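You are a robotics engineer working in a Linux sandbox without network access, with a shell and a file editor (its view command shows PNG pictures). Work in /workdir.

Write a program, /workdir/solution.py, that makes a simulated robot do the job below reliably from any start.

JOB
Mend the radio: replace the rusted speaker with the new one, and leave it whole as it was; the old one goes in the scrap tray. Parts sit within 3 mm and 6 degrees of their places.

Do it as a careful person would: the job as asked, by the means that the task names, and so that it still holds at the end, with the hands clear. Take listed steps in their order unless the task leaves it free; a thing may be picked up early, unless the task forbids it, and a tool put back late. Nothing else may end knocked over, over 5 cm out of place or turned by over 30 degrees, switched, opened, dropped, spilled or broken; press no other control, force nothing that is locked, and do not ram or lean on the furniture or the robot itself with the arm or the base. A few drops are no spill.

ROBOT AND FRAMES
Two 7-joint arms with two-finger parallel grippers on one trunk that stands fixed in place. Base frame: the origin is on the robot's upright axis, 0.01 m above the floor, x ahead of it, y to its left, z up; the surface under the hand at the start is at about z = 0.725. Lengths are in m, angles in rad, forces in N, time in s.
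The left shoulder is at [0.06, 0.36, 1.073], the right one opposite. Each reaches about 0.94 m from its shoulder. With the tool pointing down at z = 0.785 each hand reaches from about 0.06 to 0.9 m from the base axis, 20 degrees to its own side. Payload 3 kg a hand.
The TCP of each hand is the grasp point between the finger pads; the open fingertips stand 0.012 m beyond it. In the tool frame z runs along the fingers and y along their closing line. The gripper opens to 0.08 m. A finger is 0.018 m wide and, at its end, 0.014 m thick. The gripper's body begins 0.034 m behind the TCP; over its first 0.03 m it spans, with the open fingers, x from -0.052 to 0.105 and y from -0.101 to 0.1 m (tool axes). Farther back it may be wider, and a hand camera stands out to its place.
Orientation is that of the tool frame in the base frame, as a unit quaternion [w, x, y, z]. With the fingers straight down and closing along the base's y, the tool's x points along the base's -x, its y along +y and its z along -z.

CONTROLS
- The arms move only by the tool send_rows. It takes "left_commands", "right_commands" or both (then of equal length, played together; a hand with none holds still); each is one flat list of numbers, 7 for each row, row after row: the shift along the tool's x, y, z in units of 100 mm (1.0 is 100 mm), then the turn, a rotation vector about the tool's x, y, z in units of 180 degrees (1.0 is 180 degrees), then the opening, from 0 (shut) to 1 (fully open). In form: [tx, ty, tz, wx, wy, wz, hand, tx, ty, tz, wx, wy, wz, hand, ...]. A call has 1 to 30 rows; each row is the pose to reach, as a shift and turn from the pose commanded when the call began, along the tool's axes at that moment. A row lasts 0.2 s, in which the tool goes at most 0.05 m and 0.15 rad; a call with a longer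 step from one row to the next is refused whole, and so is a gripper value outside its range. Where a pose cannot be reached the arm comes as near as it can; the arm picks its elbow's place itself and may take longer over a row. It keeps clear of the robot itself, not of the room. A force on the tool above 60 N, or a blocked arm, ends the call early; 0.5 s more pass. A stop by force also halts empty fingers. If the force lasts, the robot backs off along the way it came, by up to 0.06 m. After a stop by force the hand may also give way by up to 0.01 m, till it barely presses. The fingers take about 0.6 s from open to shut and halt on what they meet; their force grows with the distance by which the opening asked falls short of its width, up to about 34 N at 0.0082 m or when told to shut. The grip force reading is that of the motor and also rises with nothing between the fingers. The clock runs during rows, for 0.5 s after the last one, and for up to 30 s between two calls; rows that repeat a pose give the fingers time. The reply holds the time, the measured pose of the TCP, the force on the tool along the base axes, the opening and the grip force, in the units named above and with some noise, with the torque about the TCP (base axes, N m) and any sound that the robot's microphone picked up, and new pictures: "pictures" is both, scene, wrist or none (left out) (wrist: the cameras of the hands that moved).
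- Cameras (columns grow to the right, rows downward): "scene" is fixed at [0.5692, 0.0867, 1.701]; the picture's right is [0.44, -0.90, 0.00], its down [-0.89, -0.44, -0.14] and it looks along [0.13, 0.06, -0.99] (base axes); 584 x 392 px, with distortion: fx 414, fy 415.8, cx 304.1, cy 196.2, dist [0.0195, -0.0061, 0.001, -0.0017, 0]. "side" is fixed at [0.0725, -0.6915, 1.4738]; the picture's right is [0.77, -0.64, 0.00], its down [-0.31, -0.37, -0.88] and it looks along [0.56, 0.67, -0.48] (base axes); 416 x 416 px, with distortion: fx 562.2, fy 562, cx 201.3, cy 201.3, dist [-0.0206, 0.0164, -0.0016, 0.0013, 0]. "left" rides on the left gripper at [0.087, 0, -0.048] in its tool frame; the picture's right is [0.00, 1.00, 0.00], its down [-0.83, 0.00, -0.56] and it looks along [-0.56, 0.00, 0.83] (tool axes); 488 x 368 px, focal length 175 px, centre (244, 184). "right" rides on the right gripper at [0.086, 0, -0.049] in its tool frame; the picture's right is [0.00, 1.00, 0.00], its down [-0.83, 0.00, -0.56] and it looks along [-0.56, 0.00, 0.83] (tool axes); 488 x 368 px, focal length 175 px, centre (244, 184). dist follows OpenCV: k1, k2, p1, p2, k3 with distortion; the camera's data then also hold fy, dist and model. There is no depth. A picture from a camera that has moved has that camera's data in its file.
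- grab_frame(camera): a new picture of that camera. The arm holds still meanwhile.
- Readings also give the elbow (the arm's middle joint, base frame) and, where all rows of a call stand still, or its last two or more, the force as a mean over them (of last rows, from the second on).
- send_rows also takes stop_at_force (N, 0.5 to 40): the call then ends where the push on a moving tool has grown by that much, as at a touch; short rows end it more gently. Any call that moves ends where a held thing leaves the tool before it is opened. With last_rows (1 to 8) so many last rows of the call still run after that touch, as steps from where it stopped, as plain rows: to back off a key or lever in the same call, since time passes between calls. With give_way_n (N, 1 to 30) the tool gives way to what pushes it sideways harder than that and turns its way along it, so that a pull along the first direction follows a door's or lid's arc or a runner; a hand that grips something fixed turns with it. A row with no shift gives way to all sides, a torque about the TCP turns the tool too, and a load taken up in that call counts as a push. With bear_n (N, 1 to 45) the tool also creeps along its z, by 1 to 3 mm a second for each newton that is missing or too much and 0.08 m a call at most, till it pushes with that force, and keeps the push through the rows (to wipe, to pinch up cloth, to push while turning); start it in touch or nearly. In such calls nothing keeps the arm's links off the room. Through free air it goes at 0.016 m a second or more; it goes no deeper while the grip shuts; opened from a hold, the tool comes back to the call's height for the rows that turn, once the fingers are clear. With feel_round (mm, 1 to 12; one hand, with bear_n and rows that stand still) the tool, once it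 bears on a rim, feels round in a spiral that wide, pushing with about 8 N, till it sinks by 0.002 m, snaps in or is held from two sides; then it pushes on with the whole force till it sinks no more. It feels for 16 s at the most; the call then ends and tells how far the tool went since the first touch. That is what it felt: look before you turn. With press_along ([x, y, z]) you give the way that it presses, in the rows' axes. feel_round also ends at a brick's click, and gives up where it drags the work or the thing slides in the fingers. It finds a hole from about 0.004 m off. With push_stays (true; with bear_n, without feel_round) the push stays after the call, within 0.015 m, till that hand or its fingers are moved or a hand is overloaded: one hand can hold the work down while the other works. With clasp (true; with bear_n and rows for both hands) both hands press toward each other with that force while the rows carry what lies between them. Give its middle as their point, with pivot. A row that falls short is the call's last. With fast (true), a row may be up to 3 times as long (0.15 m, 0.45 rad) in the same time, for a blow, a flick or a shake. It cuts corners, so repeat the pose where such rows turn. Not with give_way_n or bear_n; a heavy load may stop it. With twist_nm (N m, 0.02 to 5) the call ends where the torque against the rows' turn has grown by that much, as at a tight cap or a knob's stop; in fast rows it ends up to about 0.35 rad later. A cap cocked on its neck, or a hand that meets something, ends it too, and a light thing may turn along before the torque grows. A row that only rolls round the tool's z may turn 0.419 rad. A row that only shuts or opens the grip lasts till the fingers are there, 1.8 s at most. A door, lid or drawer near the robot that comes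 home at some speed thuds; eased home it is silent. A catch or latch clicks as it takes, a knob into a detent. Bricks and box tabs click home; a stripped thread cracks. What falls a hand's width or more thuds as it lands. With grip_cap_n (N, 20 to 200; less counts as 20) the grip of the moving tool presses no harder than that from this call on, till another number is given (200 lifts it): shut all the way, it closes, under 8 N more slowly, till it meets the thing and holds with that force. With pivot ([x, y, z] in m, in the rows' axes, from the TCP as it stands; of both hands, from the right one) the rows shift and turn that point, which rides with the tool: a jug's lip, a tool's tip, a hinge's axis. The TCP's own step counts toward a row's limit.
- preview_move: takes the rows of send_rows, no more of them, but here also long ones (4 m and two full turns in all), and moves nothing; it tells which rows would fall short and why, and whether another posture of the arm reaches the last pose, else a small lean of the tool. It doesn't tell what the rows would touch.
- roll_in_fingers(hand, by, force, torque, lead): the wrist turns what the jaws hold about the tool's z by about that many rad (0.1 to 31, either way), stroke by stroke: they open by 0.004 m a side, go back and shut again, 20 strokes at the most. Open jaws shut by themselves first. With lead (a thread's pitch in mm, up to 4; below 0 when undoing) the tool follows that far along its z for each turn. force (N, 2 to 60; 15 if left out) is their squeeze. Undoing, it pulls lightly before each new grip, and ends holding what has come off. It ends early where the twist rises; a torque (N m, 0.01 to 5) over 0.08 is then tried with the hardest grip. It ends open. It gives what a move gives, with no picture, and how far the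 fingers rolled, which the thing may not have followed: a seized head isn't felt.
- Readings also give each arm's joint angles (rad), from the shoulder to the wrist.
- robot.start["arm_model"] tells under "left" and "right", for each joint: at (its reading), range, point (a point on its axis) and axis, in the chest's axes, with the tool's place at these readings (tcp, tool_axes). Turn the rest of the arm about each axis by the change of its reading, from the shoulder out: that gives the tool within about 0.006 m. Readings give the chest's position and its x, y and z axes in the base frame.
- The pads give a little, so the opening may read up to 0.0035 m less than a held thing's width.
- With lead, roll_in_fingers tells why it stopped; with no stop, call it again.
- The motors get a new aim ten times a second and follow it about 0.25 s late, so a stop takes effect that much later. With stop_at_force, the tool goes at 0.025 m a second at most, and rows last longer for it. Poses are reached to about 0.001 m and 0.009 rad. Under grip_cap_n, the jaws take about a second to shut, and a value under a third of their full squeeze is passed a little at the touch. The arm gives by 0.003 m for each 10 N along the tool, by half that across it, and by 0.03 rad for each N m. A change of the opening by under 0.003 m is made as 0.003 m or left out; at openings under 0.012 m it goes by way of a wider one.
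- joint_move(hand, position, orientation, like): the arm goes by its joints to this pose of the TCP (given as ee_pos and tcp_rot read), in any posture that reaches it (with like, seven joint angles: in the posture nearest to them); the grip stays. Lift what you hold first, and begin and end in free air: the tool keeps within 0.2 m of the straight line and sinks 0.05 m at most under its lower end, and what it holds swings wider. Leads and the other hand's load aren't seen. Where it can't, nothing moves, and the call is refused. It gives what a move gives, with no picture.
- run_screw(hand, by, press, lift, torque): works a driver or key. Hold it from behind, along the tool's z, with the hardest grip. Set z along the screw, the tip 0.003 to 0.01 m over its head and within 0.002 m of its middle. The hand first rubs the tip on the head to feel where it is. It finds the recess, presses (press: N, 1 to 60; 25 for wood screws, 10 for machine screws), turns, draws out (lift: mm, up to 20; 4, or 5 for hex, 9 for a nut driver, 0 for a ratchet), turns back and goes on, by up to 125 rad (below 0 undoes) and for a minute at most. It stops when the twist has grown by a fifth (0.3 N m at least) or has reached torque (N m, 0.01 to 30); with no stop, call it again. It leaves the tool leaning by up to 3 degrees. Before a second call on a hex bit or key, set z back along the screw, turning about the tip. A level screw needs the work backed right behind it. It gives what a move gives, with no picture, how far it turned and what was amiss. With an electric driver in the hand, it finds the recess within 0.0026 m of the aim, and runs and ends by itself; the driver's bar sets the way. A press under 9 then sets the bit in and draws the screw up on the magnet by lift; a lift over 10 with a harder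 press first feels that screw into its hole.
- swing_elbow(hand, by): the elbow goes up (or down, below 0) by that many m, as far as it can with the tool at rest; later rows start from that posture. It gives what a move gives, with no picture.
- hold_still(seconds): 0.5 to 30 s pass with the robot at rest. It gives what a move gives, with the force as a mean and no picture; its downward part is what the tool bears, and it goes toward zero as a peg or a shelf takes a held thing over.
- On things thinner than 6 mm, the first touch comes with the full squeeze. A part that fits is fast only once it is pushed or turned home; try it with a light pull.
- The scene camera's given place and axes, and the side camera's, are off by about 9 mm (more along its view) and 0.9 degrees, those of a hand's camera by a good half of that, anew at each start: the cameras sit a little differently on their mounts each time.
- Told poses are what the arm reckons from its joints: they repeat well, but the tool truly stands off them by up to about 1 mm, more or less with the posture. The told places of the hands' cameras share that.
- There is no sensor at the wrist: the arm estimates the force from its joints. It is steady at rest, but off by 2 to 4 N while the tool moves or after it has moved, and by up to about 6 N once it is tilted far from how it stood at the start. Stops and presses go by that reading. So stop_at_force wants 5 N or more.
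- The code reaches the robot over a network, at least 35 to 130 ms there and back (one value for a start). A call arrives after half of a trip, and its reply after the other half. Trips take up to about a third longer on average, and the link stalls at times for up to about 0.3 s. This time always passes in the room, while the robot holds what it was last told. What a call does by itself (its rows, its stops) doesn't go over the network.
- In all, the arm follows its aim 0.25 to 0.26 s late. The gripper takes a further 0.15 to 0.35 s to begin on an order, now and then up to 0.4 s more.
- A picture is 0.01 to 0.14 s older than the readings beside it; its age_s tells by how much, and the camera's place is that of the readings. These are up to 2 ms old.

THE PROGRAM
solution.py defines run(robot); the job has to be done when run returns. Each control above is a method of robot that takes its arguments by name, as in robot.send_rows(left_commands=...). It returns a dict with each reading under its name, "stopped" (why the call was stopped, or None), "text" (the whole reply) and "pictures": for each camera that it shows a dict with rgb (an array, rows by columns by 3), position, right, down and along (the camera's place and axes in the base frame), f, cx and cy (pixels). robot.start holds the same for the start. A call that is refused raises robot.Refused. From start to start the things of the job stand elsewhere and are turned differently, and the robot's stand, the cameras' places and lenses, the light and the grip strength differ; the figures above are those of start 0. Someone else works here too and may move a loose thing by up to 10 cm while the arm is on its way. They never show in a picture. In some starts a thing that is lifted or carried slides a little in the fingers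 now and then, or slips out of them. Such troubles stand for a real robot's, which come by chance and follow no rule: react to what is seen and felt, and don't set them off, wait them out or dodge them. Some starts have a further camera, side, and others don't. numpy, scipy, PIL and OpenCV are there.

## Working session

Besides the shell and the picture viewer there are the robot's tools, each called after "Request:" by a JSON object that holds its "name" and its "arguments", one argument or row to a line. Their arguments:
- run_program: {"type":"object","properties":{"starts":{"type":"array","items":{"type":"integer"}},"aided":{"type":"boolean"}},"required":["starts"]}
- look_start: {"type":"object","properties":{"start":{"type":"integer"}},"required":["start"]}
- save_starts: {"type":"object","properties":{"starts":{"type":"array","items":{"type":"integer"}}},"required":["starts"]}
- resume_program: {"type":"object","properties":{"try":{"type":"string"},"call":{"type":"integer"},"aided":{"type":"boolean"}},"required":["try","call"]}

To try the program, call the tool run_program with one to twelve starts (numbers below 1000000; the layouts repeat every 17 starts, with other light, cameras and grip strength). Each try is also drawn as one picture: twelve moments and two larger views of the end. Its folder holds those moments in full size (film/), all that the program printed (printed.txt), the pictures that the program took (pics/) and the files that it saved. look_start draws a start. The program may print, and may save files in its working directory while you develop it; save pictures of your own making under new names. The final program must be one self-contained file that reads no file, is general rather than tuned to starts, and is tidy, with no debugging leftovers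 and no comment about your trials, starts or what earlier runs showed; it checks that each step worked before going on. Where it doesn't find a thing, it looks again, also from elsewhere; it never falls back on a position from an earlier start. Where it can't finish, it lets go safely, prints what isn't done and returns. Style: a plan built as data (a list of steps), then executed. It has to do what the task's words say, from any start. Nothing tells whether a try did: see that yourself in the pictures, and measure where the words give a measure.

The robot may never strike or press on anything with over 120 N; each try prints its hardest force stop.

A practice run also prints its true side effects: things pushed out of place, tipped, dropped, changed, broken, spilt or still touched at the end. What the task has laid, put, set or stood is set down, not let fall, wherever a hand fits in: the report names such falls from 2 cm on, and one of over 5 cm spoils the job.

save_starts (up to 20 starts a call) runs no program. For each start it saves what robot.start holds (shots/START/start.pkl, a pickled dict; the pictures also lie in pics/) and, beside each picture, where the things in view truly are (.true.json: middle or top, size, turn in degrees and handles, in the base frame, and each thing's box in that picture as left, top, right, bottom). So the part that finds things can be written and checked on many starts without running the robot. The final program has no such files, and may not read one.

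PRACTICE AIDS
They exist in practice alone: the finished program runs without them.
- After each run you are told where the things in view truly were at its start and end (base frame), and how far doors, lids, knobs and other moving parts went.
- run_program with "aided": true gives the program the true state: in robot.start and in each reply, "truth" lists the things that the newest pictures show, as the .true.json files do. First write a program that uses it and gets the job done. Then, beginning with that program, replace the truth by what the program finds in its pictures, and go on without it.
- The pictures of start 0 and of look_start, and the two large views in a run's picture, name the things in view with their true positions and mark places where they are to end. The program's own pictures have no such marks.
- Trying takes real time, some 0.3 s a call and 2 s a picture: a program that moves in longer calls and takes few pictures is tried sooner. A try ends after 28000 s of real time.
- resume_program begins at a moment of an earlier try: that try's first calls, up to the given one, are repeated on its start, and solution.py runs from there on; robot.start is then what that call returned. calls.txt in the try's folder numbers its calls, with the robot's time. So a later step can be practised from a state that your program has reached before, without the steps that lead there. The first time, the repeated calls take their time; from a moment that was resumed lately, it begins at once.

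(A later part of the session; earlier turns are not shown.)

```bash
cd /workdir; cat src/c_vision.py src/d_arm.py
```

```text
# ---------------------------------------------------------------- vision

Outline = namedtuple('Outline', 'points tangents weights')
Patches = namedtuple('Patches', 'points colours weights')

# Hue and its tolerance, range of saturation, range of brightness; the fingers count as white.
COLOURS = {
    'table': (206, 26, (0.19, 0.52), (0.25, 0.9)),
    'blue': (222, 25, (0.5, 1), (0.15, 1)),
    'orange': (18, 12, (0.45, 1), (0.55, 2)),
    'red': (0, 13, (0.55, 1), (0.2, 0.9)),
    'rust': (20, 15, (0.3, 0.9), (0.12, 0.75)),
    'brass': (44, 16, (0.22, 0.8), (0.2, 2)),
    'shaded brass': (95, 70, (0.16, 1), (0.1, 2)),
    'green': (130, 38, (0.3, 1), (0.1, 1)),
    'silver': (0, 180, (0, 0.2), (0.55, 2)),
    'shaded silver': (0, 180, (0, 0.27), (0.33, 2)),
    'grey': (0, 180, (0, 0.17), (0.12, 0.75)),
    'black': (0, 180, (0, 0.35), (0, 0.45)),
    'any': (0, 180, (0, 1), (0, 2)),
}
LAYER = {colour: layer for layer, colour in enumerate(COLOURS)}


def outline(thing, eye, others=()):
    """The edges of a thing that show from the eye, in the thing's own frame."""
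    shape, frame = thing.shape, thing.frame
    sight = unit(carry(inv(frame), eye[None]) - shape.corner)
    shows_a, shows_b = ((face * sight).sum(1) > 0 for face in (shape.face_a, shape.face_b))
    outward = shape.face_a + shape.face_b
    across = unit(np.cross(shape.tangent, sight))
    across *= np.sign((across * outward).sum(1, keepdims=True) + 1e-9)
    bulge = np.where((shows_a & shows_b)[:, None], unit(outward), across)
    points = shape.corner + shape.bevel * (bulge - outward)

    distance = norm(carry(frame, shape.corner) - eye, axis=1)
    (reach_a, colour_a, axis_a), (reach_b, colour_b, axis_b) = (
        cast(eye, unit(carry(frame, shape.corner + side * across) - eye), [thing, *others])
        for side in (-0.04, 0.04))
    crease = (axis_a != axis_b) | (np.abs(reach_a - reach_b) > 1.5)
    weights = np.where(colour_a != colour_b, 1.0, 0.4 * crease)
    keep = (shows_a | shows_b) & (np.minimum(reach_a, reach_b) > distance - 0.8) & (weights > 0)
    keep &= ~shape.sheet | (outward[:, 2] * frame[2, 2] > 0)
    return Outline(points[keep], shape.tangent[keep], weights[keep])


def patches(thing, eye, others=()):
    """Spots on a thing, which should have its colours, and spots round it, which should not."""
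    shape = thing.shape
    spots = np.random.default_rng(0).uniform(shape.low - [7, 7, 0], shape.high + [7, 7, 0], (200, 3))
    sight = carry(thing.frame, spots) - eye
    reach, colours, _ = cast(eye, unit(sight), [thing])
    on = colours != 'table'
    reach, colours = np.where(on, reach, norm(sight, axis=1)), np.where(on, colours, shape.colour)
    shown = reach < cast(eye, unit(sight), others)[0] + 1
    weights = np.where(on, 1 / max((on & shown).sum(), 1), -0.5 / max((~on & shown).sum(), 1))
    points = carry(inv(thing.frame), eye + reach[:, None] * unit(sight))
    return Patches(points[shown], [LAYER[colour] for colour in colours[shown]], weights[shown])


def balanced(weights, normals):
    """Weights under which a long thing's ends count nearly as much as its sides."""
    alike = ((normals @ (normals.T * weights @ normals)) * normals).sum(1)
    return weights / np.sqrt(alike + 4)


def told_pose(picture):
    pose = np.eye(4)
    pose[:3] = np.transpose([picture[key] for key in ('right', 'down', 'along', 'position')])
    return motion(steps_of(pose) * [1000, 1000, 1000, 1, 1, 1])


class Lens:
    """A hand camera: its told place on the tool, how far it is off that, and its white."""

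    def __init__(self, mount):
        self.mount, self.error, self.white = mount, np.eye(4), np.full(3, 200.0)


class View:
    """One picture of a hand camera."""

    def __init__(self, picture, lens, hands=()):
        self.lens, self.hands, self.told = lens, list(hands), told_pose(picture)
        self.focal, self.centre = picture['f'], np.array([picture['cx'], picture['cy']]) - 0.5
        self.rgb = (picture['rgb'] * (200 / lens.white)).astype(np.float32)
        self.smooth = cv2.GaussianBlur(self.rgb, (0, 0), 0.6)

    @property
    def camera(self):
        return self.told @ self.lens.error

    @property
    def tool(self):
        return self.told @ inv(self.lens.mount)

    @property
    def eye(self):
        return self.camera[:3, 3]

    def pixels(self, points):
        """Where points of the camera's frame lie in the picture."""
        return self.centre + self.focal * points[..., :2] / np.maximum(points[..., 2:], 1)

    def project(self, points):
        return self.pixels(carry(inv(self.camera), points))

    def inside(self, pixels, margin=3):
        size = np.array(self.rgb.shape[1::-1])
        return ((pixels > margin) & (pixels < size - 1 - margin)).all(-1)

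    def trace(self, to_camera, edges):
        """The pixels of an outline and its normals there."""
        pixels = self.pixels(carry(to_camera, edges.points))
        along = unit(self.pixels(carry(to_camera, edges.points + 0.1 * edges.tangents)) - pixels)
        return pixels, along[..., ::-1] * [1, -1]

    def read(self, maps, layers, pixels):
        """Values of a stack of maps at pixels; outside the picture, those of its border."""
        column, row = np.moveaxis(np.clip(pixels + 0.5, 0, np.array(maps.shape[:0:-1]) - 1), -1, 0)
        return maps[layers, row.astype(int), column.astype(int)]

    @cached_property
    def edge_maps(self):
        """For eight directions: how much each pixel looks like an edge with that normal."""
        soft = cv2.GaussianBlur(self.rgb, (0, 0), 0.9)
        down, right = np.gradient(soft, axis=(0, 1))
        slopes = np.array([norm(np.cos(a) * right + np.sin(a) * down, axis=2)
                           for a in np.arange(8) * np.pi / 8])
        clear = np.maximum(slopes - 1.5 * np.roll(slopes, 4, 0), 0)
        return np.array([cv2.GaussianBlur(layer / (layer + 5), (0, 0), 0.8) for layer in clear])

    def edges_at(self, pixels, normals):
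        layers = np.round(np.arctan2(normals[..., 1], normals[..., 0]) * 8 / np.pi).astype(int) % 8
        return self.read(self.edge_maps, layers, pixels)

    def edge_score(self, to_cameras, edges):
        """How well an outline lies on edges, for each of many similar frames."""
        normals = self.trace(to_cameras[len(to_cameras) // 2], edges)[1]
        pixels = self.pixels(carry(to_cameras, edges.points))
        weights = balanced(edges.weights, normals)
        return self.edges_at(pixels, normals) @ weights / max(weights.sum(), 2)

    @cached_property
    def colour_maps(self):
        """For each colour: 1 where it shows, 0 where another does, a little where nothing does."""
        hue, saturation, value = cv2.split(cv2.cvtColor(self.smooth / 200, cv2.COLOR_RGB2HSV))
        maps = np.float32([(np.abs(wrap(hue - middle)) <= tolerance) & (pale <= saturation)
                           & (saturation <= rich) & (dark <= value) & (value <= bright)
                           for middle, tolerance, (pale, rich), (dark, bright) in COLOURS.values()])
        maps[[LAYER['black'], LAYER['shaded silver']]] *= 1 - maps[LAYER['table']]
        hidden = np.ones(hue.shape, np.uint8)
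        hidden[1:-1, 1:-1] = 0
        for piece in self.hands[:3]:
            for solid in piece.shape.solids:
                corners = self.project(carry(piece.frame, corners_of(solid)))
                cv2.fillConvexPoly(hidden, cv2.convexHull(corners.astype(np.int32)), 1)
        maps[:, hidden > 0] = 0.3
        return maps

    def colour_at(self, colour, points):
        return self.read(self.colour_maps, LAYER[colour], self.project(points))

    def colour_score(self, to_cameras, spots):
        pixels = self.pixels(carry(to_cameras, spots.points))
        return self.read(self.colour_maps, spots.colours, pixels) @ spots.weights

    def nearest_edges(self, pixels, normals, reach):
        """How far along each normal the picture has an edge, and how clear that edge is."""
        if not len(pixels):
            return np.zeros((2, 0))
        offsets = np.arange(-reach - 1.25, reach + 1.3, 0.5)
        profile = 0
        for aside in (-1, 0, 1):
            start = pixels + aside * normals[:, ::-1] * [1, -1]
            spots = (start[:, None] + offsets[:, None] * normals[:, None]).astype(np.float32)
            profile += cv2.remap(self.smooth, spots, None, cv2.INTER_CUBIC) / 3
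        slope = norm(profile[:, 2:] - profile[:, :-2], axis=2)
        before, here, after = slope[:, :-2], slope[:, 1:-1], slope[:, 2:]
        places = offsets[2:-2] + 0.25 * (after - before) / np.maximum(2 * here - before - after, 1e-6)
        peak = (here >= before) & (here > after)
        merit = peak * np.sqrt(here) * np.exp(-0.5 * (offsets[2:-2] / (0.6 * reach)) ** 2)
        best = np.arange(len(pixels)), merit.argmax(1)
        clarity = peak[best] * np.clip((here[best] - 4) / 12, 0, 1) * self.inside(pixels)
        return np.where(peak[best], places[best], 0), clarity


def fit(sightings, to_cameras, spread, reaches=(3, 2.5, 2, 2, 1.5, 1.5)):
    """Parameters that lay outlines on the pictures' edges, and each outline's share that fits.

    sightings are (view, outline) pairs; to_cameras(parameters) gives the frame of each outline
    in its camera; spread tells how far from zero each parameter is likely to be.
    """
    spread = np.asarray(spread, float)
    free = np.flatnonzero(spread)
    values = np.zeros(len(spread))
    nudges = 1e-3 * np.diag(spread)[free]
    for reach in reaches:
        frames = zip(to_cameras(values), *(to_cameras(values + nudge) for nudge in nudges))
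        slopes, gaps, weights, shares = [], [], [], []
        for (view, edges), (frame, *nudged) in zip(sightings, frames):
            pixels, normals = view.trace(frame, edges)
            gap, clarity = view.nearest_edges(pixels, normals, reach)
            shifted = view.pixels(carry(np.array(nudged), edges.points))
            slopes.append(1e3 * ((shifted - pixels) * normals).sum(2).T)
            gaps.append(gap)
            weights.append(clarity * edges.weights)
            shown = balanced(edges.weights * view.inside(pixels), normals)
            shares.append(shown * clarity @ (np.abs(gap) < 1.2) / max(shown.sum(), 2.5))
        slope, gap, weight = map(np.concatenate, (slopes, gaps, weights))
        step = np.zeros(len(free))
        for _ in range(4):
            trust = weight / (1 + ((gap - slope @ step) / (0.5 * reach)) ** 2) ** 2
            step = np.linalg.solve(slope.T * trust @ slope + np.eye(len(free)),
                                   slope.T @ (trust * gap) - values[free] / spread[free])
        values[free] += step * spread[free]
    return values, shares


def lattice(*spans):
    """All motions with shifts and turns within these (range, step) pairs; None holds one still."""
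    axes = [np.arange(-(span[0] // span[1]), span[0] // span[1] + 1) * span[1] if span else [0]
            for span in spans]
    return motion(list(itertools.product(*axes)))


def finger_outline(width):
    points = np.concatenate([np.linspace(a, b, 12) for a, b in FINGER_EDGES]) + [0, width / 2, 0]
    tangents = np.repeat([unit(np.subtract(b, a)) for a, b in FINGER_EDGES], 12, 0)
    both = [np.concatenate([values, values * [1, -1, 1]]) for values in (points, tangents)]
    return Outline(*both, np.ones(2 * len(points)))


def scores(view, thing, others, poses):
    """How well a thing would match the picture at each of many poses near its own."""
    frames = inv(view.camera) @ poses @ inv(thing.pose) @ thing.frame
    edges, spots = outline(thing, view.eye, others), patches(thing, view.eye, others)
    edges = Outline(*(values[::len(values) // 150 + 1] for values in edges))
    return view.edge_score(frames, edges) + 0.6 * view.colour_score(frames, spots)


Match = namedtuple('Match', 'pose edges colours sighting')


def refine(view, thing, others, pivot, spread, earlier=()):
    """Fits a thing's pose, turning it about the pivot, and tells how well it then matches."""
    sighting = view, outline(thing, view.eye, others)
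    sightings = [sighting, *earlier]

    def to_cameras(steps):
        frame = pivot @ motion(steps) @ inv(pivot) @ thing.frame
        return [inv(seen.camera) @ frame for seen, _ in sightings]

    steps, shares = fit(sightings, to_cameras, spread)
    colours = view.colour_score(to_cameras(steps)[0], patches(thing, view.eye, others))
    return Match(pivot @ motion(steps) @ inv(pivot) @ thing.pose, shares[0], colours, sighting)


def match(view, thing, others, pivot, motions, spread, tries=1):
    """The best match of a thing among these motions about the pivot, refined."""
    poses = pivot @ motions @ inv(pivot) @ thing.pose
    merit, found = scores(view, thing, others, poses), []
    for _ in range(tries):
        best = merit.argmax()
        found.append(refine(view, thing.moved_to(poses[best]), others, pivot @ motions[best], spread))
        merit[norm(poses[:, :3, 3] - poses[best, :3, 3], axis=1) < 3.1] = -1
    return max(found, key=quality)


def quality(found):
    return found.edges + found.colours


def believable(found):
    return found.edges > 0.33 and quality(found) > 0.9


# ---------------------------------------------------------------- arms

class Trouble(Exception):
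    """Something did not go as planned; the step may be tried again."""


def fingertip_depth(lean):
    """How far below the TCP the fingers end."""
    return 12 * np.cos(np.radians(lean)) + 9 * abs(np.sin(np.radians(lean)))


def hand_points(opening):
    """Points on the underside of a hand, in the tool's frame."""
    points = [(x, side * (opening / 2 + y), np.interp(y, (14, 14.1, 25, 32), (12, -5, -21, -34)))
              for x in np.linspace(-9, 9, 5) for side in (1, -1) for y in np.arange(0.5, 30, 3.3)]
    points += [(x, y, np.interp(x, (-50, -36, 45, 105), (-43, -34, -34, -55)))
               for x in range(-50, 110, 14) for y in range(-98, 99, 14) if abs(x) < 40 or abs(y) < 45]
    return np.array(points)


class Arm:
    def __init__(self, robot, side):
        self.robot, self.side = robot, side
        self.sign = 1 if side == 'left' else -1
        self.shoulder = 1000 * np.array(robot.start['chest position']) + [60, 360 * self.sign, 0]
        self.heard = ''
        self.load = None  # the width of what it holds
        self.read(robot.start)
        self.aim, self.opening = self.pose, self.width
        self.lens = None

    def read(self, reply):
        w, x, y, z = reply[self.side + '_tcp_rot']
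        turn = Rotation.from_quat([x, y, z, w]).as_rotvec(degrees=True)
        self.pose = motion([*1000 * np.array(reply[self.side + '_ee_pos']), *turn])
        self.force = np.array(reply[self.side + '_wrist_force'])
        self.width = 1000 * reply[self.side + '_grip_width']

    def spare_reach(self, tool):
        """How much farther the wrist could stretch with the tool at this pose."""
        axis = tool[..., :3, 2]
        to_shoulder = self.shoulder - (tool[..., :3, 3] - 207 * axis)
        return 719 - np.hypot(norm(np.cross(to_shoulder, axis), axis=-1) - 88, (to_shoulder * axis).sum(-1))

    def within_reach(self, tool):
        """This pose, drawn toward the shoulder as far as is needed."""
        while self.spare_reach(tool) < 25:
            tool = at(*10 * unit(self.shoulder[:2] - tool[:2, 3])) @ tool
        return tool

    def hand(self, tool):
        fingers = [Thing(FINGER, tool @ at(yaw=turn) @ at(y=self.width / 2)) for turn in (0, 180)]
        return [*fingers, Thing(PALM, tool)]

    def move(self, *waypoints, opening=None, step=45, touch=None, rest=0):
        """Goes through the waypoints; tells whether a touch of that force ended the move."""
        if opening is not None:
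            self.opening, self.load = min(opening, 80), None
        poses = []
        for first, last in zip((self.aim, *waypoints), waypoints):
            distance, angle = apart(first, last)
            count = int(max(distance / step, angle / 8)) + 1
            poses += [between(first, last, row / count) for row in range(1, count + 1)]
        poses += poses[-1:] * rest
        return any(self.send(poses[row:row + 30], touch) for row in range(0, len(poses), 30))

    def send(self, poses, touch):
        rows = [[*steps_of(inv(self.aim) @ pose) / [100, 100, 100, 180, 180, 180],
                 np.clip(self.opening / 80, 0, 1)] for pose in poses]
        options = {self.side + '_commands': np.ravel(rows).tolist()}
        if touch:
            options['stop_at_force'] = touch
        reply = self.robot.send_rows(**options)
        self.read(reply)
        self.heard += ''.join(line for line in reply['text'].splitlines() if 'heard' in line)
        stop = reply['stopped'] or ''
        if self.load is not None and ('left the tool' in stop or self.width < min(1.5, self.load - 1.5)):
            self.load, stop = None, f'the load slipped out of the {self.side} hand'
        if not stop and 'out of reach' not in reply['text']:
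            self.aim = poses[-1]
            return False
        if touch and 'as much as was asked' in stop:
            way = unit((poses[-1] - self.aim)[:3, 3])
            self.aim = at(*way * ((self.pose - poses[-1])[:3, 3] @ way)) @ poses[-1]
            return True
        self.aim = self.pose
        raise Trouble(stop or f'the {self.side} hand fell short of its aim')

    def rise(self, height, **options):
        return self.move(raised(self.aim, height), **options)

    def advance(self, distance, **options):
        return self.move(self.aim @ at(z=distance), **options)

    def strain(self, push):
        """With the fingers in touch: one step toward a purely vertical push, or pull if below zero."""
        give = np.clip((self.force - (0, 0, push)) * (0.15, 0.15, 0.35), -5, 5)
        self.move(at(*give) @ self.aim, step=1.5)

    def open_to(self, opening):
        self.move(self.aim, opening=opening, rest=1)

    def shut_on(self, width, leeway):
        """Shuts the fingers; tells whether they hold something of about that width, else opens them again."""
        opening = self.opening
        self.open_to(0)
        if max(width - 4, 0.4) < self.width < width + leeway:
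            self.load = self.width
        else:
            self.open_to(opening)
        return self.load is not None

    def settle(self, goal, tolerance):
        """Trims away what the joints' friction has left between the tool and its goal."""
        for _ in range(10):
            error = steps_of(inv(self.pose) @ goal)
            if norm(error * [1, 1, 0.2, 0.3, 0.3, 1]) < tolerance:
                break
            self.move(self.aim @ motion(0.5 * error))
```

```bash
cd /workdir; cat src/e_bench.py
```

```text
# ---------------------------------------------------------------- the bench as seen

HEADROOM = 12  # what is carried stays this far above what it passes over


def widen(heights, cells):
    return cv2.dilate(heights, np.ones((2 * cells + 1,) * 2))


class Bench:
    """What lies where, and the ways of finding that out."""

    CELL = 4
    AREA = np.stack(np.meshgrid(np.arange(300, 1100, CELL), np.arange(-600, 1000, CELL),
                                indexing='ij'), -1)

    def __init__(self, robot):
        self.robot = robot
        self.left, self.right = Arm(robot, 'left'), Arm(robot, 'right')
        self.table = TABLE_HEIGHT
        self.bare = np.zeros(self.AREA.shape[:2], bool)
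        self.things = {}
        self.places = {}  # kept free for these things
        self.random = np.random.default_rng(0)
        self.snapped = [name for name, part in PARTS.items() if part.hold]
        self.radio = self.tray = None

    # -- the model

    def home(self, name):
        """The pose of a part in the radio's frame."""
        return at(0, *np.multiply(PARTS[name].home, self.radio.scale))

    def assembly(self, names):
        """The shape of the housing with these parts in it."""
        solids = list(HOUSING.solids)
        for name in names:
            shift = [0, *PARTS[name].home]
            solids += [solid._replace(low=solid.low + shift, high=solid.high + shift)
                       for solid in PARTS[name].shape.solids]
        return Shape(*solids)

    def whole(self, thing):
        """A thing as it looks with the loose parts that lie in it."""
        if thing is not self.radio or 'chassis' in self.snapped:
            return thing
        names = [name for name in PARTS if self.things[name].carrier is thing]
        return Thing(self.assembly(names), thing.pose, thing.scale, thing.name)

    def others(self, *left_out):
        return [thing for thing in self.things.values()
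                if thing not in left_out and thing.name not in self.snapped]

    def standing(self, *left_out):
        """The things on the table, without those left out and whatever rides on them or an arm."""
        away = [*left_out, self.held_by(self.left), self.held_by(self.right)]
        return [thing for thing in self.others(*away) if not (thing.carrier and thing.carrier in away)]

    def other(self, arm):
        return self.right if arm is self.left else self.left

    def held_by(self, arm):
        return next((thing for thing in self.things.values() if thing.carrier is arm), None)

    def cells(self, points):
        index = np.round((points[..., :2] - self.AREA[0, 0]) / self.CELL).astype(int)
        return tuple(np.moveaxis(np.clip(index, 0, np.array(self.bare.shape) - 1), -1, 0))

    def plane(self, height=0):
        return np.dstack([self.AREA, np.full(self.bare.shape, self.table + height)])

    def relief(self, things):
        """A map of how high these things stand above the table."""
        heights = np.zeros(self.bare.shape, np.float32)
        blocks = [carry(thing.frame, corners_of(solid)) for thing in things
                  for solid in thing.shape.solids]
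        for corners in sorted(blocks, key=lambda corners: corners[:, 2].max()):
            hull = cv2.convexHull(np.int32(np.transpose(self.cells(corners)[::-1])))
            cv2.fillConvexPoly(heights, hull, corners[:, 2].max() - self.table)
        return heights

    def blobs(self, mask, smallest):
        """The connected areas of a map that cover so many square millimetres, largest first."""
        _, labels, stats, _ = cv2.connectedComponentsWithStats(np.uint8(mask))
        areas = stats[:, cv2.CC_STAT_AREA] * self.CELL ** 2
        return [self.AREA[labels == k] for k in np.argsort(-areas) if k and areas[k] >= smallest]

    def table_top(self):
        hull = cv2.convexHull(np.int32(np.transpose(self.cells(self.blobs(self.bare, 0)[0])[::-1])))
        return cv2.fillConvexPoly(np.zeros(self.bare.shape, np.uint8), hull, 1)

    def room(self, free):
        """A map of how far it is to the nearest place that isn't free."""
        return self.CELL * cv2.distanceTransform(np.uint8(free), cv2.DIST_L2, 5)

    def obstacles(self, *left_out):
        """A map of heights that also counts the places kept free, and takes unknown things as steep."""
        kept = [self.things[name].moved_to(pose) for name, pose in self.places.items()
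                if self.things[name] not in left_out]
        known = widen(self.relief(self.standing()), 3) > 0
        unknown = ~self.bare & ~known & (self.table_top().cumsum(0) > 2)
        guess = 1.5 * self.room(unknown) + 10 * unknown
        return np.maximum(self.relief(self.standing(*left_out) + kept), np.float32(guess))

    # -- getting about

    def clearing(self, tools, points, heights):
        """For each tool pose: the height at which these points on the tool pass over a map of heights."""
        swept = carry(tools, points)
        lack = widen(heights, 4)[self.cells(swept)] + self.table + HEADROOM - swept[..., 2]
        return tools[..., 2, 3] + lack.max(-1)

    def low_way(self, arm, straight):
        """The way for a load: bent round high things and the table's edge, and close over the rest."""
        held = self.held_by(arm)
        load = carry(inv(arm.pose), held.points)
        bulges = lattice((150, 30), (150, 30), None, None, None, None)[:, None] - np.eye(4)
        ways = straight + np.sin(np.linspace(0, np.pi, len(straight)))[:, None, None] * bulges
        least = self.clearing(ways, np.concatenate([hand_points(arm.width), load]), self.obstacles(held))
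        least[:, [0, -1]] = np.maximum(least[:, [0, -1]], straight[[0, -1], 2, 3])
        strides = norm(np.gradient(ways[..., :2, 3], axis=1), axis=2)
        gone = strides.cumsum(1)
        ways[..., 2, 3] = (least[:, None] - np.abs(gone[:, None] - gone[..., None])).max(2)
        brink = np.clip(50 - self.room(self.table_top()), 0, 40)[self.cells(carry(ways, load))].max(2)
        risk = ways[..., 2, 3] - self.table - 15 + 3 * brink + 50 * np.maximum(10 - arm.spare_reach(ways), 0)
        return ways[(strides * risk).sum(1).argmin()]

    def travel(self, arm, goal, opening=None):
        """Takes a hand to a pose, over whatever stands between."""
        if abs(yaw_of(goal) - yaw_of(arm.aim)) > 170:
            self.travel(arm, arm.within_reach(at(*arm.aim[:2, 3], self.table + 110) @ pointing_down()))
        distance, angle = apart(arm.aim, goal)
        shares = np.linspace(0, 1, int(max(distance / 18, angle / 7)) + 2)
        straight = np.array([between(arm.aim, goal, share) for share in shares])
        if self.held_by(arm):
            arm.move(*self.low_way(arm, straight), goal, step=30, rest=1)
        else:
            points = hand_points(max(arm.width, opening or 0))
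            cruise = self.clearing(straight, points, self.relief(self.standing())).max() + 10
            up, over = (raised(pose, max(cruise - pose[2, 3], 0)) for pose in (arm.aim, goal))
            arm.move(up, over, goal, opening=opening, rest=1)
        if apart(arm.pose, goal)[0] > 4:
            arm.aim = arm.pose
            arm.move(goal, rest=1)

    def stand_by(self, arm):
        goal = at(480, 400 * arm.sign, self.table + 220) @ pointing_down(-45 * arm.sign)
        if apart(arm.aim, goal)[0] > 20:
            arm.move(raised(arm.aim, max(0, self.table + 140 - arm.aim[2, 3])), goal)

    def look(self, arm):
        picture = self.robot.grab_frame(camera=arm.side)['pictures'][arm.side]
        if not arm.lens:
            self.measure_lens(arm, picture)
        view = View(picture, arm.lens)
        other = self.other(arm)
        view.hands = arm.hand(view.tool) + other.hand(other.pose)
        view.width = arm.width
        self.bare |= view.colour_at('table', self.plane()) == 1
        return view

    def look_at(self, arm, target, distance, yaw=0, elevation=88):
        """A picture from that far off the target, looking toward yaw and down by the elevation.

        Where the arm doesn't reach that far, it looks less steeply.
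        """
        for down in range(elevation, 49, -2):
            tool = pointing_down(yaw, CAMERA_ELEVATION - down)
            eye = target - (at(yaw=yaw) @ motion([0, 0, 0, 0, down, 0]))[:3, 0] * distance
            goal = at(*eye - tool[:3, :3] @ CAMERA_PLACE) @ tool
            if arm.spare_reach(goal) > 25:
                break
        self.stand_by(self.other(arm))
        self.travel(arm, arm.within_reach(goal), None if self.held_by(arm) else 80)
        return self.look(arm)

    # -- calibration

    def measure_lens(self, arm, picture):
        """Finds from the fingers in its picture how a camera sits, and what it shows as white."""
        lens = Lens(inv(arm.pose) @ told_pose(picture))
        view, edges = View(picture, lens), finger_outline(arm.width)
        frames = lattice((15, 1), (15, 1), (27, 1.5), None, None, None) @ inv(lens.mount)
        frame = frames[view.edge_score(frames, edges).argmax()]
        steps, (share,) = fit([(view, edges)], lambda steps: [motion(steps) @ frame],
                              (3, 3, 3, 0, 0.5, 0.5))
        if share < 0.6:
            raise Trouble(f'the {arm.side} fingers do not show in their camera')
        lens.error = inv(motion(steps) @ frame @ lens.mount)
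        spots = [(9, side * (arm.width / 2 + y), z) for side in (1, -1) for y, z in FINGER_WHITE]
        columns, rows = np.round(view.project(carry(view.tool, np.array(spots)))).astype(int).T
        lens.white = np.median(picture['rgb'][rows, columns], 0)
        arm.lens = lens

    def measure_table(self):
        """Finds the table's height by touching a bare place of it."""
        arm = self.left
        merit = np.minimum(self.room(self.bare), 80) - 0.1 * norm(self.AREA - LOOKOUTS.mean(0) + (80, 0), axis=2)
        x, y = self.AREA.reshape(-1, 2)[merit.argmax()]
        above = at(x, y, self.table + 45) @ pointing_down()
        arm.move(raised(above, 150), raised(above, 50), opening=0)
        if arm.move(above, step=5, touch=9) or not arm.rise(-60, step=4, touch=7):
            raise Trouble('the table is not where it seemed')
        self.table = arm.pose[2, 3] - fingertip_depth(0)
        arm.rise(150)

    def measure_radio(self, directions):
        """Fits the radio's pose and size, and the left camera's seat, to views from all round."""
        radio, lens, views = self.radio, self.left.lens, []
        for yaw, elevation in directions:
            middle = (radio.pose @ at(0, 10, 40))[:3, 3]
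            view = self.look_at(self.left, middle, 150, yaw_of(radio.pose) + yaw, elevation)
            views.append(view)
        poses = radio.pose @ lattice((9, 1), (9, 1), None, None, None, (3, 1.5))
        trials = [Thing(radio.shape, radio.pose, radio.scale * k) for k in (0.94, 0.97, 1, 1.03, 1.06)]
        merit = [sum(scores(view, trial, view.hands, poses) for view in views) for trial in trials]
        size, place = np.unravel_index(np.argmax(merit), np.shape(merit))
        radio.scale = trials[size].scale
        radio.put(poses[place])

        def to_cameras(steps):
            error = lens.error @ motion(steps[:6])
            frame = radio.pose @ motion(steps[6:12]) @ np.diag([radio.scale + steps[12]] * 3 + [1])
            return ([inv(view.told @ error) @ frame for view in views]
                    + [inv(lens.mount @ error)] * len(views))

        for _ in range(2):
            holder = self.things.get('holder') or Thing(HOLDER, radio.pose, radio.scale)
            radio.sightings = [(view, outline(radio, view.eye, [holder, *view.hands])) for view in views]
            fingers = [(view, finger_outline(view.width)) for view in views]
            steps, shares = fit(radio.sightings + fingers, to_cameras,
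                                (2, 2, 2, 0.7, 0.7, 0.7, 3, 3, 0, 0, 0, 2, 0.03))
            lens.error = lens.error @ motion(steps[:6])
            radio.put(radio.pose @ motion(steps[6:12]))
            radio.scale += steps[12]
        if np.mean(shares[:len(views)]) < 0.45:
            raise Trouble('the radio does not look as it should')
        return views

    # -- finding things

    def spot(self, thing, view, poses):
        """The best match of a thing in a picture among widely spread poses, or None."""
        others = [other for other in self.others(thing) if other.carrier is not thing] + view.hands
        thing, found = self.whole(thing), []
        above = thing.moved_to(np.eye(4))
        spots = patches(above, np.array([0, 0, 1e4]))
        merit = np.concatenate([view.colour_score(inv(view.camera) @ some @ above.frame, spots)
                                for some in np.array_split(poses, len(poses) // 4000 + 1)])
        near = lattice((8, 1.6), (8, 1.6), None, None, None, None if thing.shape.round else (8, 2))
        while len(found) < 6 and merit.max(initial=0) > 0.35:
            pose = poses[merit.argmax()]
            found.append(match(view, thing.moved_to(pose), others, pose, near, (3, 3, 1, 0, 0, 3)))
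            alike = (norm(poses[:, :3, 3] - pose[:3, 3], axis=1) < 20) & (poses[:, :3, 1] @ pose[:3, 1] > 0.9)
            merit[alike] = 0
        return max((one for one in found if quality(one) > 1.38), key=quality, default=None)

    def likely_poses(self, view, colour, height, yaws, floor=0):
        """Upright poses wherever that colour shows at that height over the table."""
        shows = view.colour_at(colour, self.plane(height)) * self.table_top() == 1
        shows &= norm(self.AREA - view.eye[:2], axis=2) < 1.3 * (view.eye[2] - self.table)
        steps = [(x, y, self.table + floor, 0, 0, yaw)
                 for x, y in self.AREA[::2, ::2][shows[::2, ::2]] for yaw in yaws]
        return motion(steps) if steps else np.zeros((0, 4, 4))

    def find_radio(self, views):
        """Looks closely wherever the clip's orange shows beside the holder's blue."""
        merit = 1
        for colour, height in (('blue', 8), ('orange', 62)):
            shows = sum(view.colour_at(colour, self.plane(height)) == 1 for view in views)
            merit = merit * cv2.GaussianBlur(np.float32(shows), (0, 0), 10)
        for yaw in (0, -40, 0):
            x, y = self.AREA.reshape(-1, 2)[merit.argmax()]
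            view = self.look_at(self.left, np.array([x, y, self.table + 40]), 210, yaw, 68)
            poses = self.likely_poses(view, 'orange', 62, range(0, 360, 10), HOLDER_FLOOR) @ at(y=-35)
            trials = [Thing(self.assembly(self.snapped), np.eye(4), size, 'radio') for size in np.arange(0.86, 1.15, 0.04)]
            found = [(one, trial) for trial in trials for one in [self.spot(trial, view, poses)] if one]
            if found:
                one, trial = max(found, key=lambda pair: quality(pair[0]))
                return trial.moved_to(level(one.pose, self.table + HOLDER_FLOOR))
            if yaw:
                merit[norm(self.AREA - (x, y), axis=2) < 100] = 0
        raise Trouble('the radio is not to be seen')

    def spot_tray(self, view):
        """Notes where the tray is, if the picture shows it whole."""
        red = np.uint8(view.colour_at('red', self.plane(TRAY_RIM)) == 1)
        for blob in self.blobs(cv2.morphologyEx(red, cv2.MORPH_CLOSE, np.ones((3, 3))), 4000):
            (x, y), sides, yaw = cv2.minAreaRect(np.float32(blob))
            if min(sides) > 65 and max(sides) < 150:
                a, b = np.divide(sides, 2) + 2
                walls = [box(a, (b - 4, b), (0, TRAY_RIM), 'red'), box(a, (-b, 4 - b), (0, TRAY_RIM), 'red'),
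                         box((a - 4, a), b, (0, TRAY_RIM), 'red'), box((-a, 4 - a), b, (0, TRAY_RIM), 'red')]
                shape = Shape(box(a, b, (0, TRAY_FLOOR), 'red'), *walls)
                self.things['tray'] = self.tray = Thing(shape, at(x, y, self.table, yaw), name='tray')
                return True
        return False

    def lookouts(self, near=None):
        """Views from above: first of a place, then of the table round it."""
        places = LOOKOUTS if near is None else [near, *sorted(LOOKOUTS, key=lambda place: norm(place - near))]
        for x, y in places:
            yield self.look_at(self.left, np.array([x, y, self.table]), 260, elevation=74)

    def locate_tray(self, view):
        """Searches for the tray unless the picture shows it where it was."""
        spots = patches(self.tray, view.eye, self.others(self.tray) + view.hands)
        if view.colour_score(inv(view.camera) @ self.tray.frame, spots) < 0.65:
            if not any(map(self.spot_tray, self.lookouts(self.tray.pose[:2, 3]))):
                raise Trouble('the scrap tray is not to be seen')

    def search_places(self, thing, overviews):
        """Where to look for a thing: where it was last, then what stands out in views from above."""
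        if not overviews:
            yield (thing.pose @ thing.middle)[:3, 3]
        yield from Search(self, thing, overviews or list(self.lookouts())).places(LOOKOUTS.mean(0), 600)

    def find(self, thing, overviews=()):
        """Finds how a thing lies, wherever and whichever way up, from three sides."""
        for place in self.search_places(thing, overviews):
            for _ in range(2):
                place = np.array([*place[:2], self.table + 20])
                views = [self.look_at(self.left, place, 180, yaw, elevation)
                         for yaw, elevation in ((-55, 62), (0, 86), (55, 62))]
                if not (self.radio.lost or self.radio.carrier):
                    self.track(self.radio, views[1])
                pose = Search(self, thing, views).best_lie(place)
                if pose is None:
                    break
                before, place = place, (pose @ thing.middle)[:3, 3]
                if norm((place - before)[:2]) < 60:
                    turned = thing.shape.symmetric and pose[:3, 1] @ thing.pose[:3, 1] < 0
                    thing.put(pose @ at(yaw=180 * turned))
                    return thing.touch()
        raise Trouble(f'the {thing.name} is not to be seen')

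    def track(self, thing, view, leeway=12):
        """Updates the pose of a resting thing from a picture; tells whether it was there."""
        others = self.others(thing) + view.hands
        turn = None if thing.shape.round else (leeway / 2, 1.5)
        spread = (3, 3, 0.15, 0, 0, 0 if thing.shape.round else 3)
        found = match(view, thing, others, thing.pose,
                      lattice((leeway, 1.5), (leeway, 1.5), None, None, None, turn), spread, 3)
        if quality(found) < 1.6 and not thing.carrier:
            poses = thing.pose @ lattice((112, 8), (112, 8), None, None, None, turn and (30, 10))
            free = self.relief(self.standing(thing))[self.cells(poses[:, :3, 3])] == 0
            moved = self.spot(thing, view, poses[free])
            if moved and quality(moved) > quality(found) + 0.1:
                found, thing.sightings = moved, []
        if thing.sightings:
            unmoved = refine(view, thing, others, thing.pose, spread, thing.sightings)
            if believable(unmoved) and unmoved.edges > found.edges - 0.2:
                found = unmoved
            else:
                thing.sightings = []
        if not believable(found):
            return False
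        found = refine(view, thing.moved_to(found.pose), others, found.pose, spread, thing.sightings)
        thing.sightings = [found.sighting, *thing.sightings[:2]]
        thing.put(raised(found.pose, thing.pose[2, 3] - found.pose[2, 3]), thing.carrier)
        return True

    def track_held(self, arm, view):
        """Updates how a thing lies in the fingers from a picture, and notes whether it slid."""
        thing = self.held_by(arm)
        seen, others = thing.moved_to(view.tool @ thing.offset), self.standing() + view.hands
        found = refine(view, seen, others, view.tool, (0.4, 0.4, 0.2, 0.1, 0.15, 0.4))
        slid = match(view, seen, others, view.tool,
                     lattice((12, 1.2), None, (12, 1.2), None, (20, 2), None), (1, 0.3, 1, 0.2, 2, 0.5))
        if slid.edges > found.edges + 0.15 and max(apart(slid.pose, seen.pose)) > 1.5:
            found, thing.askew = slid, True
        thing.offset = inv(view.tool) @ found.pose
```

```bash
cd /workdir; cat src/e_search.py src/e_spinch.py
```

```text
# ---------------------------------------------------------------- searching for a thing that lies any way up

Clue = namedtuple('Clue', 'view rays reach gains')
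Lie = namedtuple('Lie', 'credit edges pose')
SQUARE_TURNS = motion([(0, 0, 0, *turn) for turn in Rotation.create_group('O').as_rotvec(degrees=True)])


def squared(pose):
    """A pose turned so that the nearest of its axes is plumb."""
    axis = pose[:3, np.abs(pose[2, :3]).argmax()]
    return at(*pose[:3, 3]) @ swing(axis, (0, 0, np.sign(axis[2]))) @ at(*-pose[:3, 3]) @ pose


class Search:
    """Looks for a thing in that part of some pictures which the known things leave unexplained."""

    HEIGHTS = np.arange(5, 70, 14)

    def __init__(self, bench, thing, views):
        self.bench, self.thing, self.views = bench, bench.whole(thing), views
        self.others = bench.standing(thing)
        self.from_middle = inv(self.thing.middle) @ thing.size
        relief = bench.relief(self.others)
        self.known = widen(np.uint8(bench.bare | (relief > 0)), 6) * bench.table_top()
        self.lowest, self.highest = bench.table - widen(-relief, 2), bench.table + widen(relief, 2)

    def clue(self, view, points):
        """For rays toward these points: what each solid's colour would gain over what is known."""
        rays, pixels = unit(points - view.eye), view.project(points)
        reach, expected, _ = cast(view.eye, rays, self.others + view.hands)
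        to_table = (self.bench.table - 1 - view.eye[2]) / np.minimum(rays[:, 2], -1e-3)
        reach = np.minimum(reach, to_table)
        ends = view.eye + reach[:, None] * rays
        shows = {colour: view.read(view.colour_maps, LAYER.get('shaded ' + colour, layer), pixels)
                 for colour, layer in LAYER.items()}
        explained = sum((expected == colour) * shown for colour, shown in shows.items())
        in_radio = np.all(np.abs(carry(inv(self.bench.radio.frame), ends)) < (30, 70, 16), 1)
        explained[in_radio & (expected == self.thing.shape.colour)] *= 0.35
        colours = [solid.colour for solid in self.thing.shape.solids]
        shows['any'] = np.maximum(shows[colours[0]], explained)
        gains = np.array([np.maximum(shows[colour], 0.35) - explained for colour in colours])
        gains *= view.inside(pixels) * (expected != 'hand') * self.known[self.bench.cells(ends)]
        return Clue(view, *map(np.float32, (rays, reach, gains)))

    def places(self, near, within=240):
        """The likeliest places of its middle."""
        bench, spread = self.bench, self.thing.radius / self.bench.CELL
        distance = norm(bench.AREA - near[:2], axis=2)
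        merit = np.zeros((len(self.HEIGHTS), *distance.shape), np.float32)
        for layer, height in zip(merit, self.HEIGHTS):
            points = bench.plane(height)[distance < within]
            for view in self.views:
                clue = self.clue(view, points)
                shown = clue.reach > norm(points - view.eye, axis=1) - 3
                layer[distance < within] += np.maximum(clue.gains[0] - 0.25, -0.1) * shown / len(self.views)
            layer[:] = cv2.GaussianBlur(layer, (0, 0), spread / 3) - 0.7 * cv2.GaussianBlur(layer, (0, 0), spread)
        merit *= (distance < within) * np.exp(-distance / within)
        places, least = [], max(0.4 * merit.max(), 0.04)
        while len(places) < 4 and merit.max() > least:
            layer, row, column = np.unravel_index(merit.argmax(), merit.shape)
            places.append(bench.plane(self.HEIGHTS[layer])[row, column])
            merit[:, norm(bench.AREA - places[-1][:2], axis=2) < self.thing.radius] = 0
        return places

    def colour_gain(self, clues, middles, some=slice(None)):
        """For poses of its middle: how well it explains the colours, less for hovering or being sunk."""
        frames = middles @ self.from_middle
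        back, total = np.float32(inv(frames)), 0
        for view, rays, reach, gains in clues:
            origins = np.float32(carry(back, view.eye[None])).transpose(2, 0, 1)
            local = back[:, :3, :3].transpose(1, 0, 2) @ rays[some].T
            nearest, gain = reach[some], 0
            for solid, gained in zip(self.thing.shape.solids, gains[:, some]):
                start = enter(solid, origins, local)[0]
                gain, nearest = np.where(start < nearest, gained, gain), np.minimum(start, nearest)
            total += gain.mean(1) / len(clues)
        points = carry(frames, self.thing.shape.corner[::5])
        cells = self.bench.cells(points)
        sunk, hovering = (self.lowest[cells] - points[..., 2]).max(1), (points[..., 2] - self.highest[cells]).min(1)
        return total - 0.015 * np.maximum(np.maximum(sunk, hovering) - 2, 0)

    def edge_gain(self, middles, first=0):
        """For poses of its middle: how much of what faces the cameras lies on edges."""
        shape, frames, total = self.thing.shape, middles @ self.from_middle, 0
        some = slice(first, None, len(shape.corner) // 70 + 1)
        edges = Outline(shape.corner[some], shape.tangent[some], 1)
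        for view in self.views:
            sight = carry(inv(frames), view.eye[None]) - edges.points
            shows = np.maximum(*((sight * face[some]).sum(2) for face in (shape.face_a, shape.face_b))) > 0
            found = view.edges_at(*view.trace(inv(view.camera) @ frames, edges))
            total += (found * shows).sum(1) / np.maximum(shows.sum(1), 10) / len(self.views)
        return total

    def climb(self, clues, place):
        """From each of the square ways to lie, goes by random steps toward a better match; best first."""
        def merit(middles, quarter):
            flat = middles.reshape(-1, 4, 4)
            gain = self.colour_gain(clues, flat, slice(quarter, None, 4)) + 0.5 * self.edge_gain(flat, quarter)
            return gain.reshape(middles.shape[:-2])

        radius, sides = self.thing.radius, self.thing.shape.high - self.thing.shape.low
        stride = np.array([radius] * 3 + [*57 / np.sqrt(np.maximum(1 - unit(sides) ** 2, 0.16))])
        starts = at(*place) @ lattice(None, None, None, None, None, (45, 15)) @ SQUARE_TURNS[:, None]
        middles = starts[np.arange(len(starts)), merit(starts, 0).argmax(1)]
        for turn, share in enumerate(np.geomspace(0.3, 0.015, 36)):
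            steps = share * stride * self.bench.random.normal(size=(len(middles), 24, 6))
            steps[:, 0] = 0
            best = np.argsort(-merit(middles[:, None] @ motion(steps), turn % 4))[:, :4, None]
            middles = middles @ motion([0.4, 0.3, 0.2, 0.1] @ np.take_along_axis(steps, best, 1))
        return middles[np.argsort(-merit(middles, 0) - merit(middles, 2))]

    def polish(self, clues, middle, tilt):
        """Lays the outline on the edges, tilting it by about that much at most."""
        for reaches in ((5, 4, 3), (2.5, 2, 1.5)):
            trial, pivot = self.thing.moved_to(middle @ inv(self.thing.middle)), at(*middle[:3, 3])
            sightings = [(view, outline(trial, view.eye, self.others + view.hands)) for view in self.views]

            def to_cameras(steps):
                frame = pivot @ motion(steps) @ inv(pivot) @ trial.frame
                return [inv(view.camera) @ frame for view in self.views]

            steps, shares = fit(sightings, to_cameras, (2, 2, 2, tilt, tilt, 5), reaches)
            middle = pivot @ motion(steps) @ inv(pivot) @ middle
        lengths = [edges.weights @ view.inside(view.project(carry(trial.frame, edges.points)))
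                   for view, edges in sightings]
        credit = np.mean(np.subtract(shares, 0.65) * lengths) / (2 * trial.radius)
        credit += self.colour_gain(clues, middle[None])[0]
        pose = middle @ inv(trial.middle)
        distance, angle = apart(self.thing.pose, pose)
        odds = 0.04 * (tilt == 0) - np.clip(distance / 600 - 0.1, 0, 0.2) - angle / 6000 * (not trial.shape.symmetric)
        return Lie(credit + odds, np.mean(shares), pose)

    def best_lie(self, near):
        """The thing's pose, or None; of equal matches, one that is square and near its last pose."""
        places, lies = self.places(near), [Lie(0.25, 0, None)]
        if self.thing.shape.round:
            cavity = carry(self.bench.radio.frame, np.array([(0, y, 14) for y in (-36, -12, 12, 36)]))
            places += [place for place in cavity if norm(place[:2] - near[:2]) < 100]
        for count, place in enumerate(places):
            if count > 1 and max(lie.credit for lie in lies) > 0.55:
                break
            points = self.bench.random.normal(place, 0.5 * self.thing.radius + 4, (1800, 3))
            clues = [self.clue(view, points) for view in self.views]
            middles = self.climb(clues, place)
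            upright = middles[:, 2, 2] > 0
            for middle in (*middles[upright][:6], *middles[~upright][:6]):
                lies += [self.polish(clues, middle, 5), self.polish(clues, squared(middle), 0)]
        best = max(lies, key=lambda lie: lie.credit)
        return best.pose if best.edges > 0.55 else None

# ---------------------------------------------------------------- gripping a thing that lies any way up

Pinch = namedtuple('Pinch', 'cost tool width opening depth')
FROM_BELOW = 110  # a tool that is turned further than this from a thing's top holds it upside down


def free_travel(tools, points, things, margin=0):
    """How far each tool can go along its z before one of these points on it meets a thing."""
    starts, travel = carry(tools @ at(z=-200), points), np.full(len(tools), 400.0)
    for thing in things:
        back = inv(thing.frame)
        origins, rays = carry(back, starts).T, (back[:3, :3] @ tools[:, :3, 2].T)[:, None]
        for solid in thing.shape.solids:
            grown = solid._replace(low=solid.low - margin, high=solid.high + margin)
            travel = np.minimum(travel, enter(grown, origins, rays)[0].min(0))
    return travel - 200


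def opposite_faces(thing):
    """For each pair of faces: their normal, their distance and points midway between them."""
    for solid in thing.shape.solids:
        half = (solid.high - solid.low) / 2
        if solid.colour == 'any' or half.min() < 0.5:
            continue
        sides = [(spin, 0) for spin in range(0, 180, 15)] if solid.round else [(0, 0), (0, 1)]
        for spin, axis in [*sides, (0, 2)]:
            frame = thing.frame @ at(*solid.low + half, spin)
            extents = half * ((0, 0, 1) if solid.round and axis == 0 else np.arange(3) != axis)
            points = np.array(list(itertools.product(*(np.linspace(-e, e, int(e + 1.9)) for e in extents))))
            if solid.round:
                points = points[norm(points[:, :2], axis=1) <= half[0]]
            yield unit(frame[:3, axis]), 2 * thing.scale * half[axis], carry(frame, points)


def approaches(normal, points):
    """Tool poses from above that close along a normal, with the fingertips level with the first points."""
    tools = []
    for closing, lean in itertools.product((normal, -normal), (0, 12, -12, 24, -24, 35, -36, -50)):
        turn = pointing_down(np.degrees(np.arctan2(-closing[0], closing[1])), lean)
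        turn = swing(turn[:3, 1], closing) @ turn
        x, y, z = carry(inv(turn), points).T
        for along in np.linspace(x.min() - 3, x.max() + 3, 3 + 2 * int(np.ptp(x) / 16)):
            tools.append(turn @ at(along, y[0], z[np.abs(x - along) < 6].min() - fingertip_depth(0)))
    return np.array(tools)


def pinches(thing, obstacles, floor):
    """The ways to take a thing between two fingers among obstacles, best first."""
    found = []
    for normal, width, points in opposite_faces(thing):
        if width > 68 or abs(normal[2]) > 0.75:
            continue
        tools = approaches(normal, points)
        local = inv(thing.pose) @ tools
        slant, turned = (np.degrees(np.arccos(np.clip(-poses[:, 2, 2], -1, 1))) for poses in (tools, local))
        cost = 0.15 * slant + 0.3 * np.abs((inv(local) @ thing.middle)[:, 0, 3])
        cost += np.where(turned < FROM_BELOW, 0.3 * np.maximum(turned - 25, 0), 30 + 0.2 * (180 - turned))
        cost += 6 * (np.ptp(points @ thing.pose[:3, 2]) < 5) + 10 * np.abs(local[:, 2, 1])
        for play in (14, 9, 5):
            hand = np.concatenate([hand_points(width + play), hand_points(width + 2)])
            to_floor = (carry(tools, hand)[..., 2].min(1) - floor - 1 - slant / 15) / -tools[:, 2, 2]
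            depth = reduce(np.minimum, (free_travel(tools, hand, obstacles, 1.2), to_floor,
                                        free_travel(tools, hand, [thing]) - 0.7, 9))
            total = cost + 3 * np.maximum(7.5 - depth, 0) + 70 / play
            found += [Pinch(total[k], tools[k], width, width + play, depth[k]) for k in np.flatnonzero(depth > 4)]
    return sorted(found, key=lambda pinch: pinch.cost)
```

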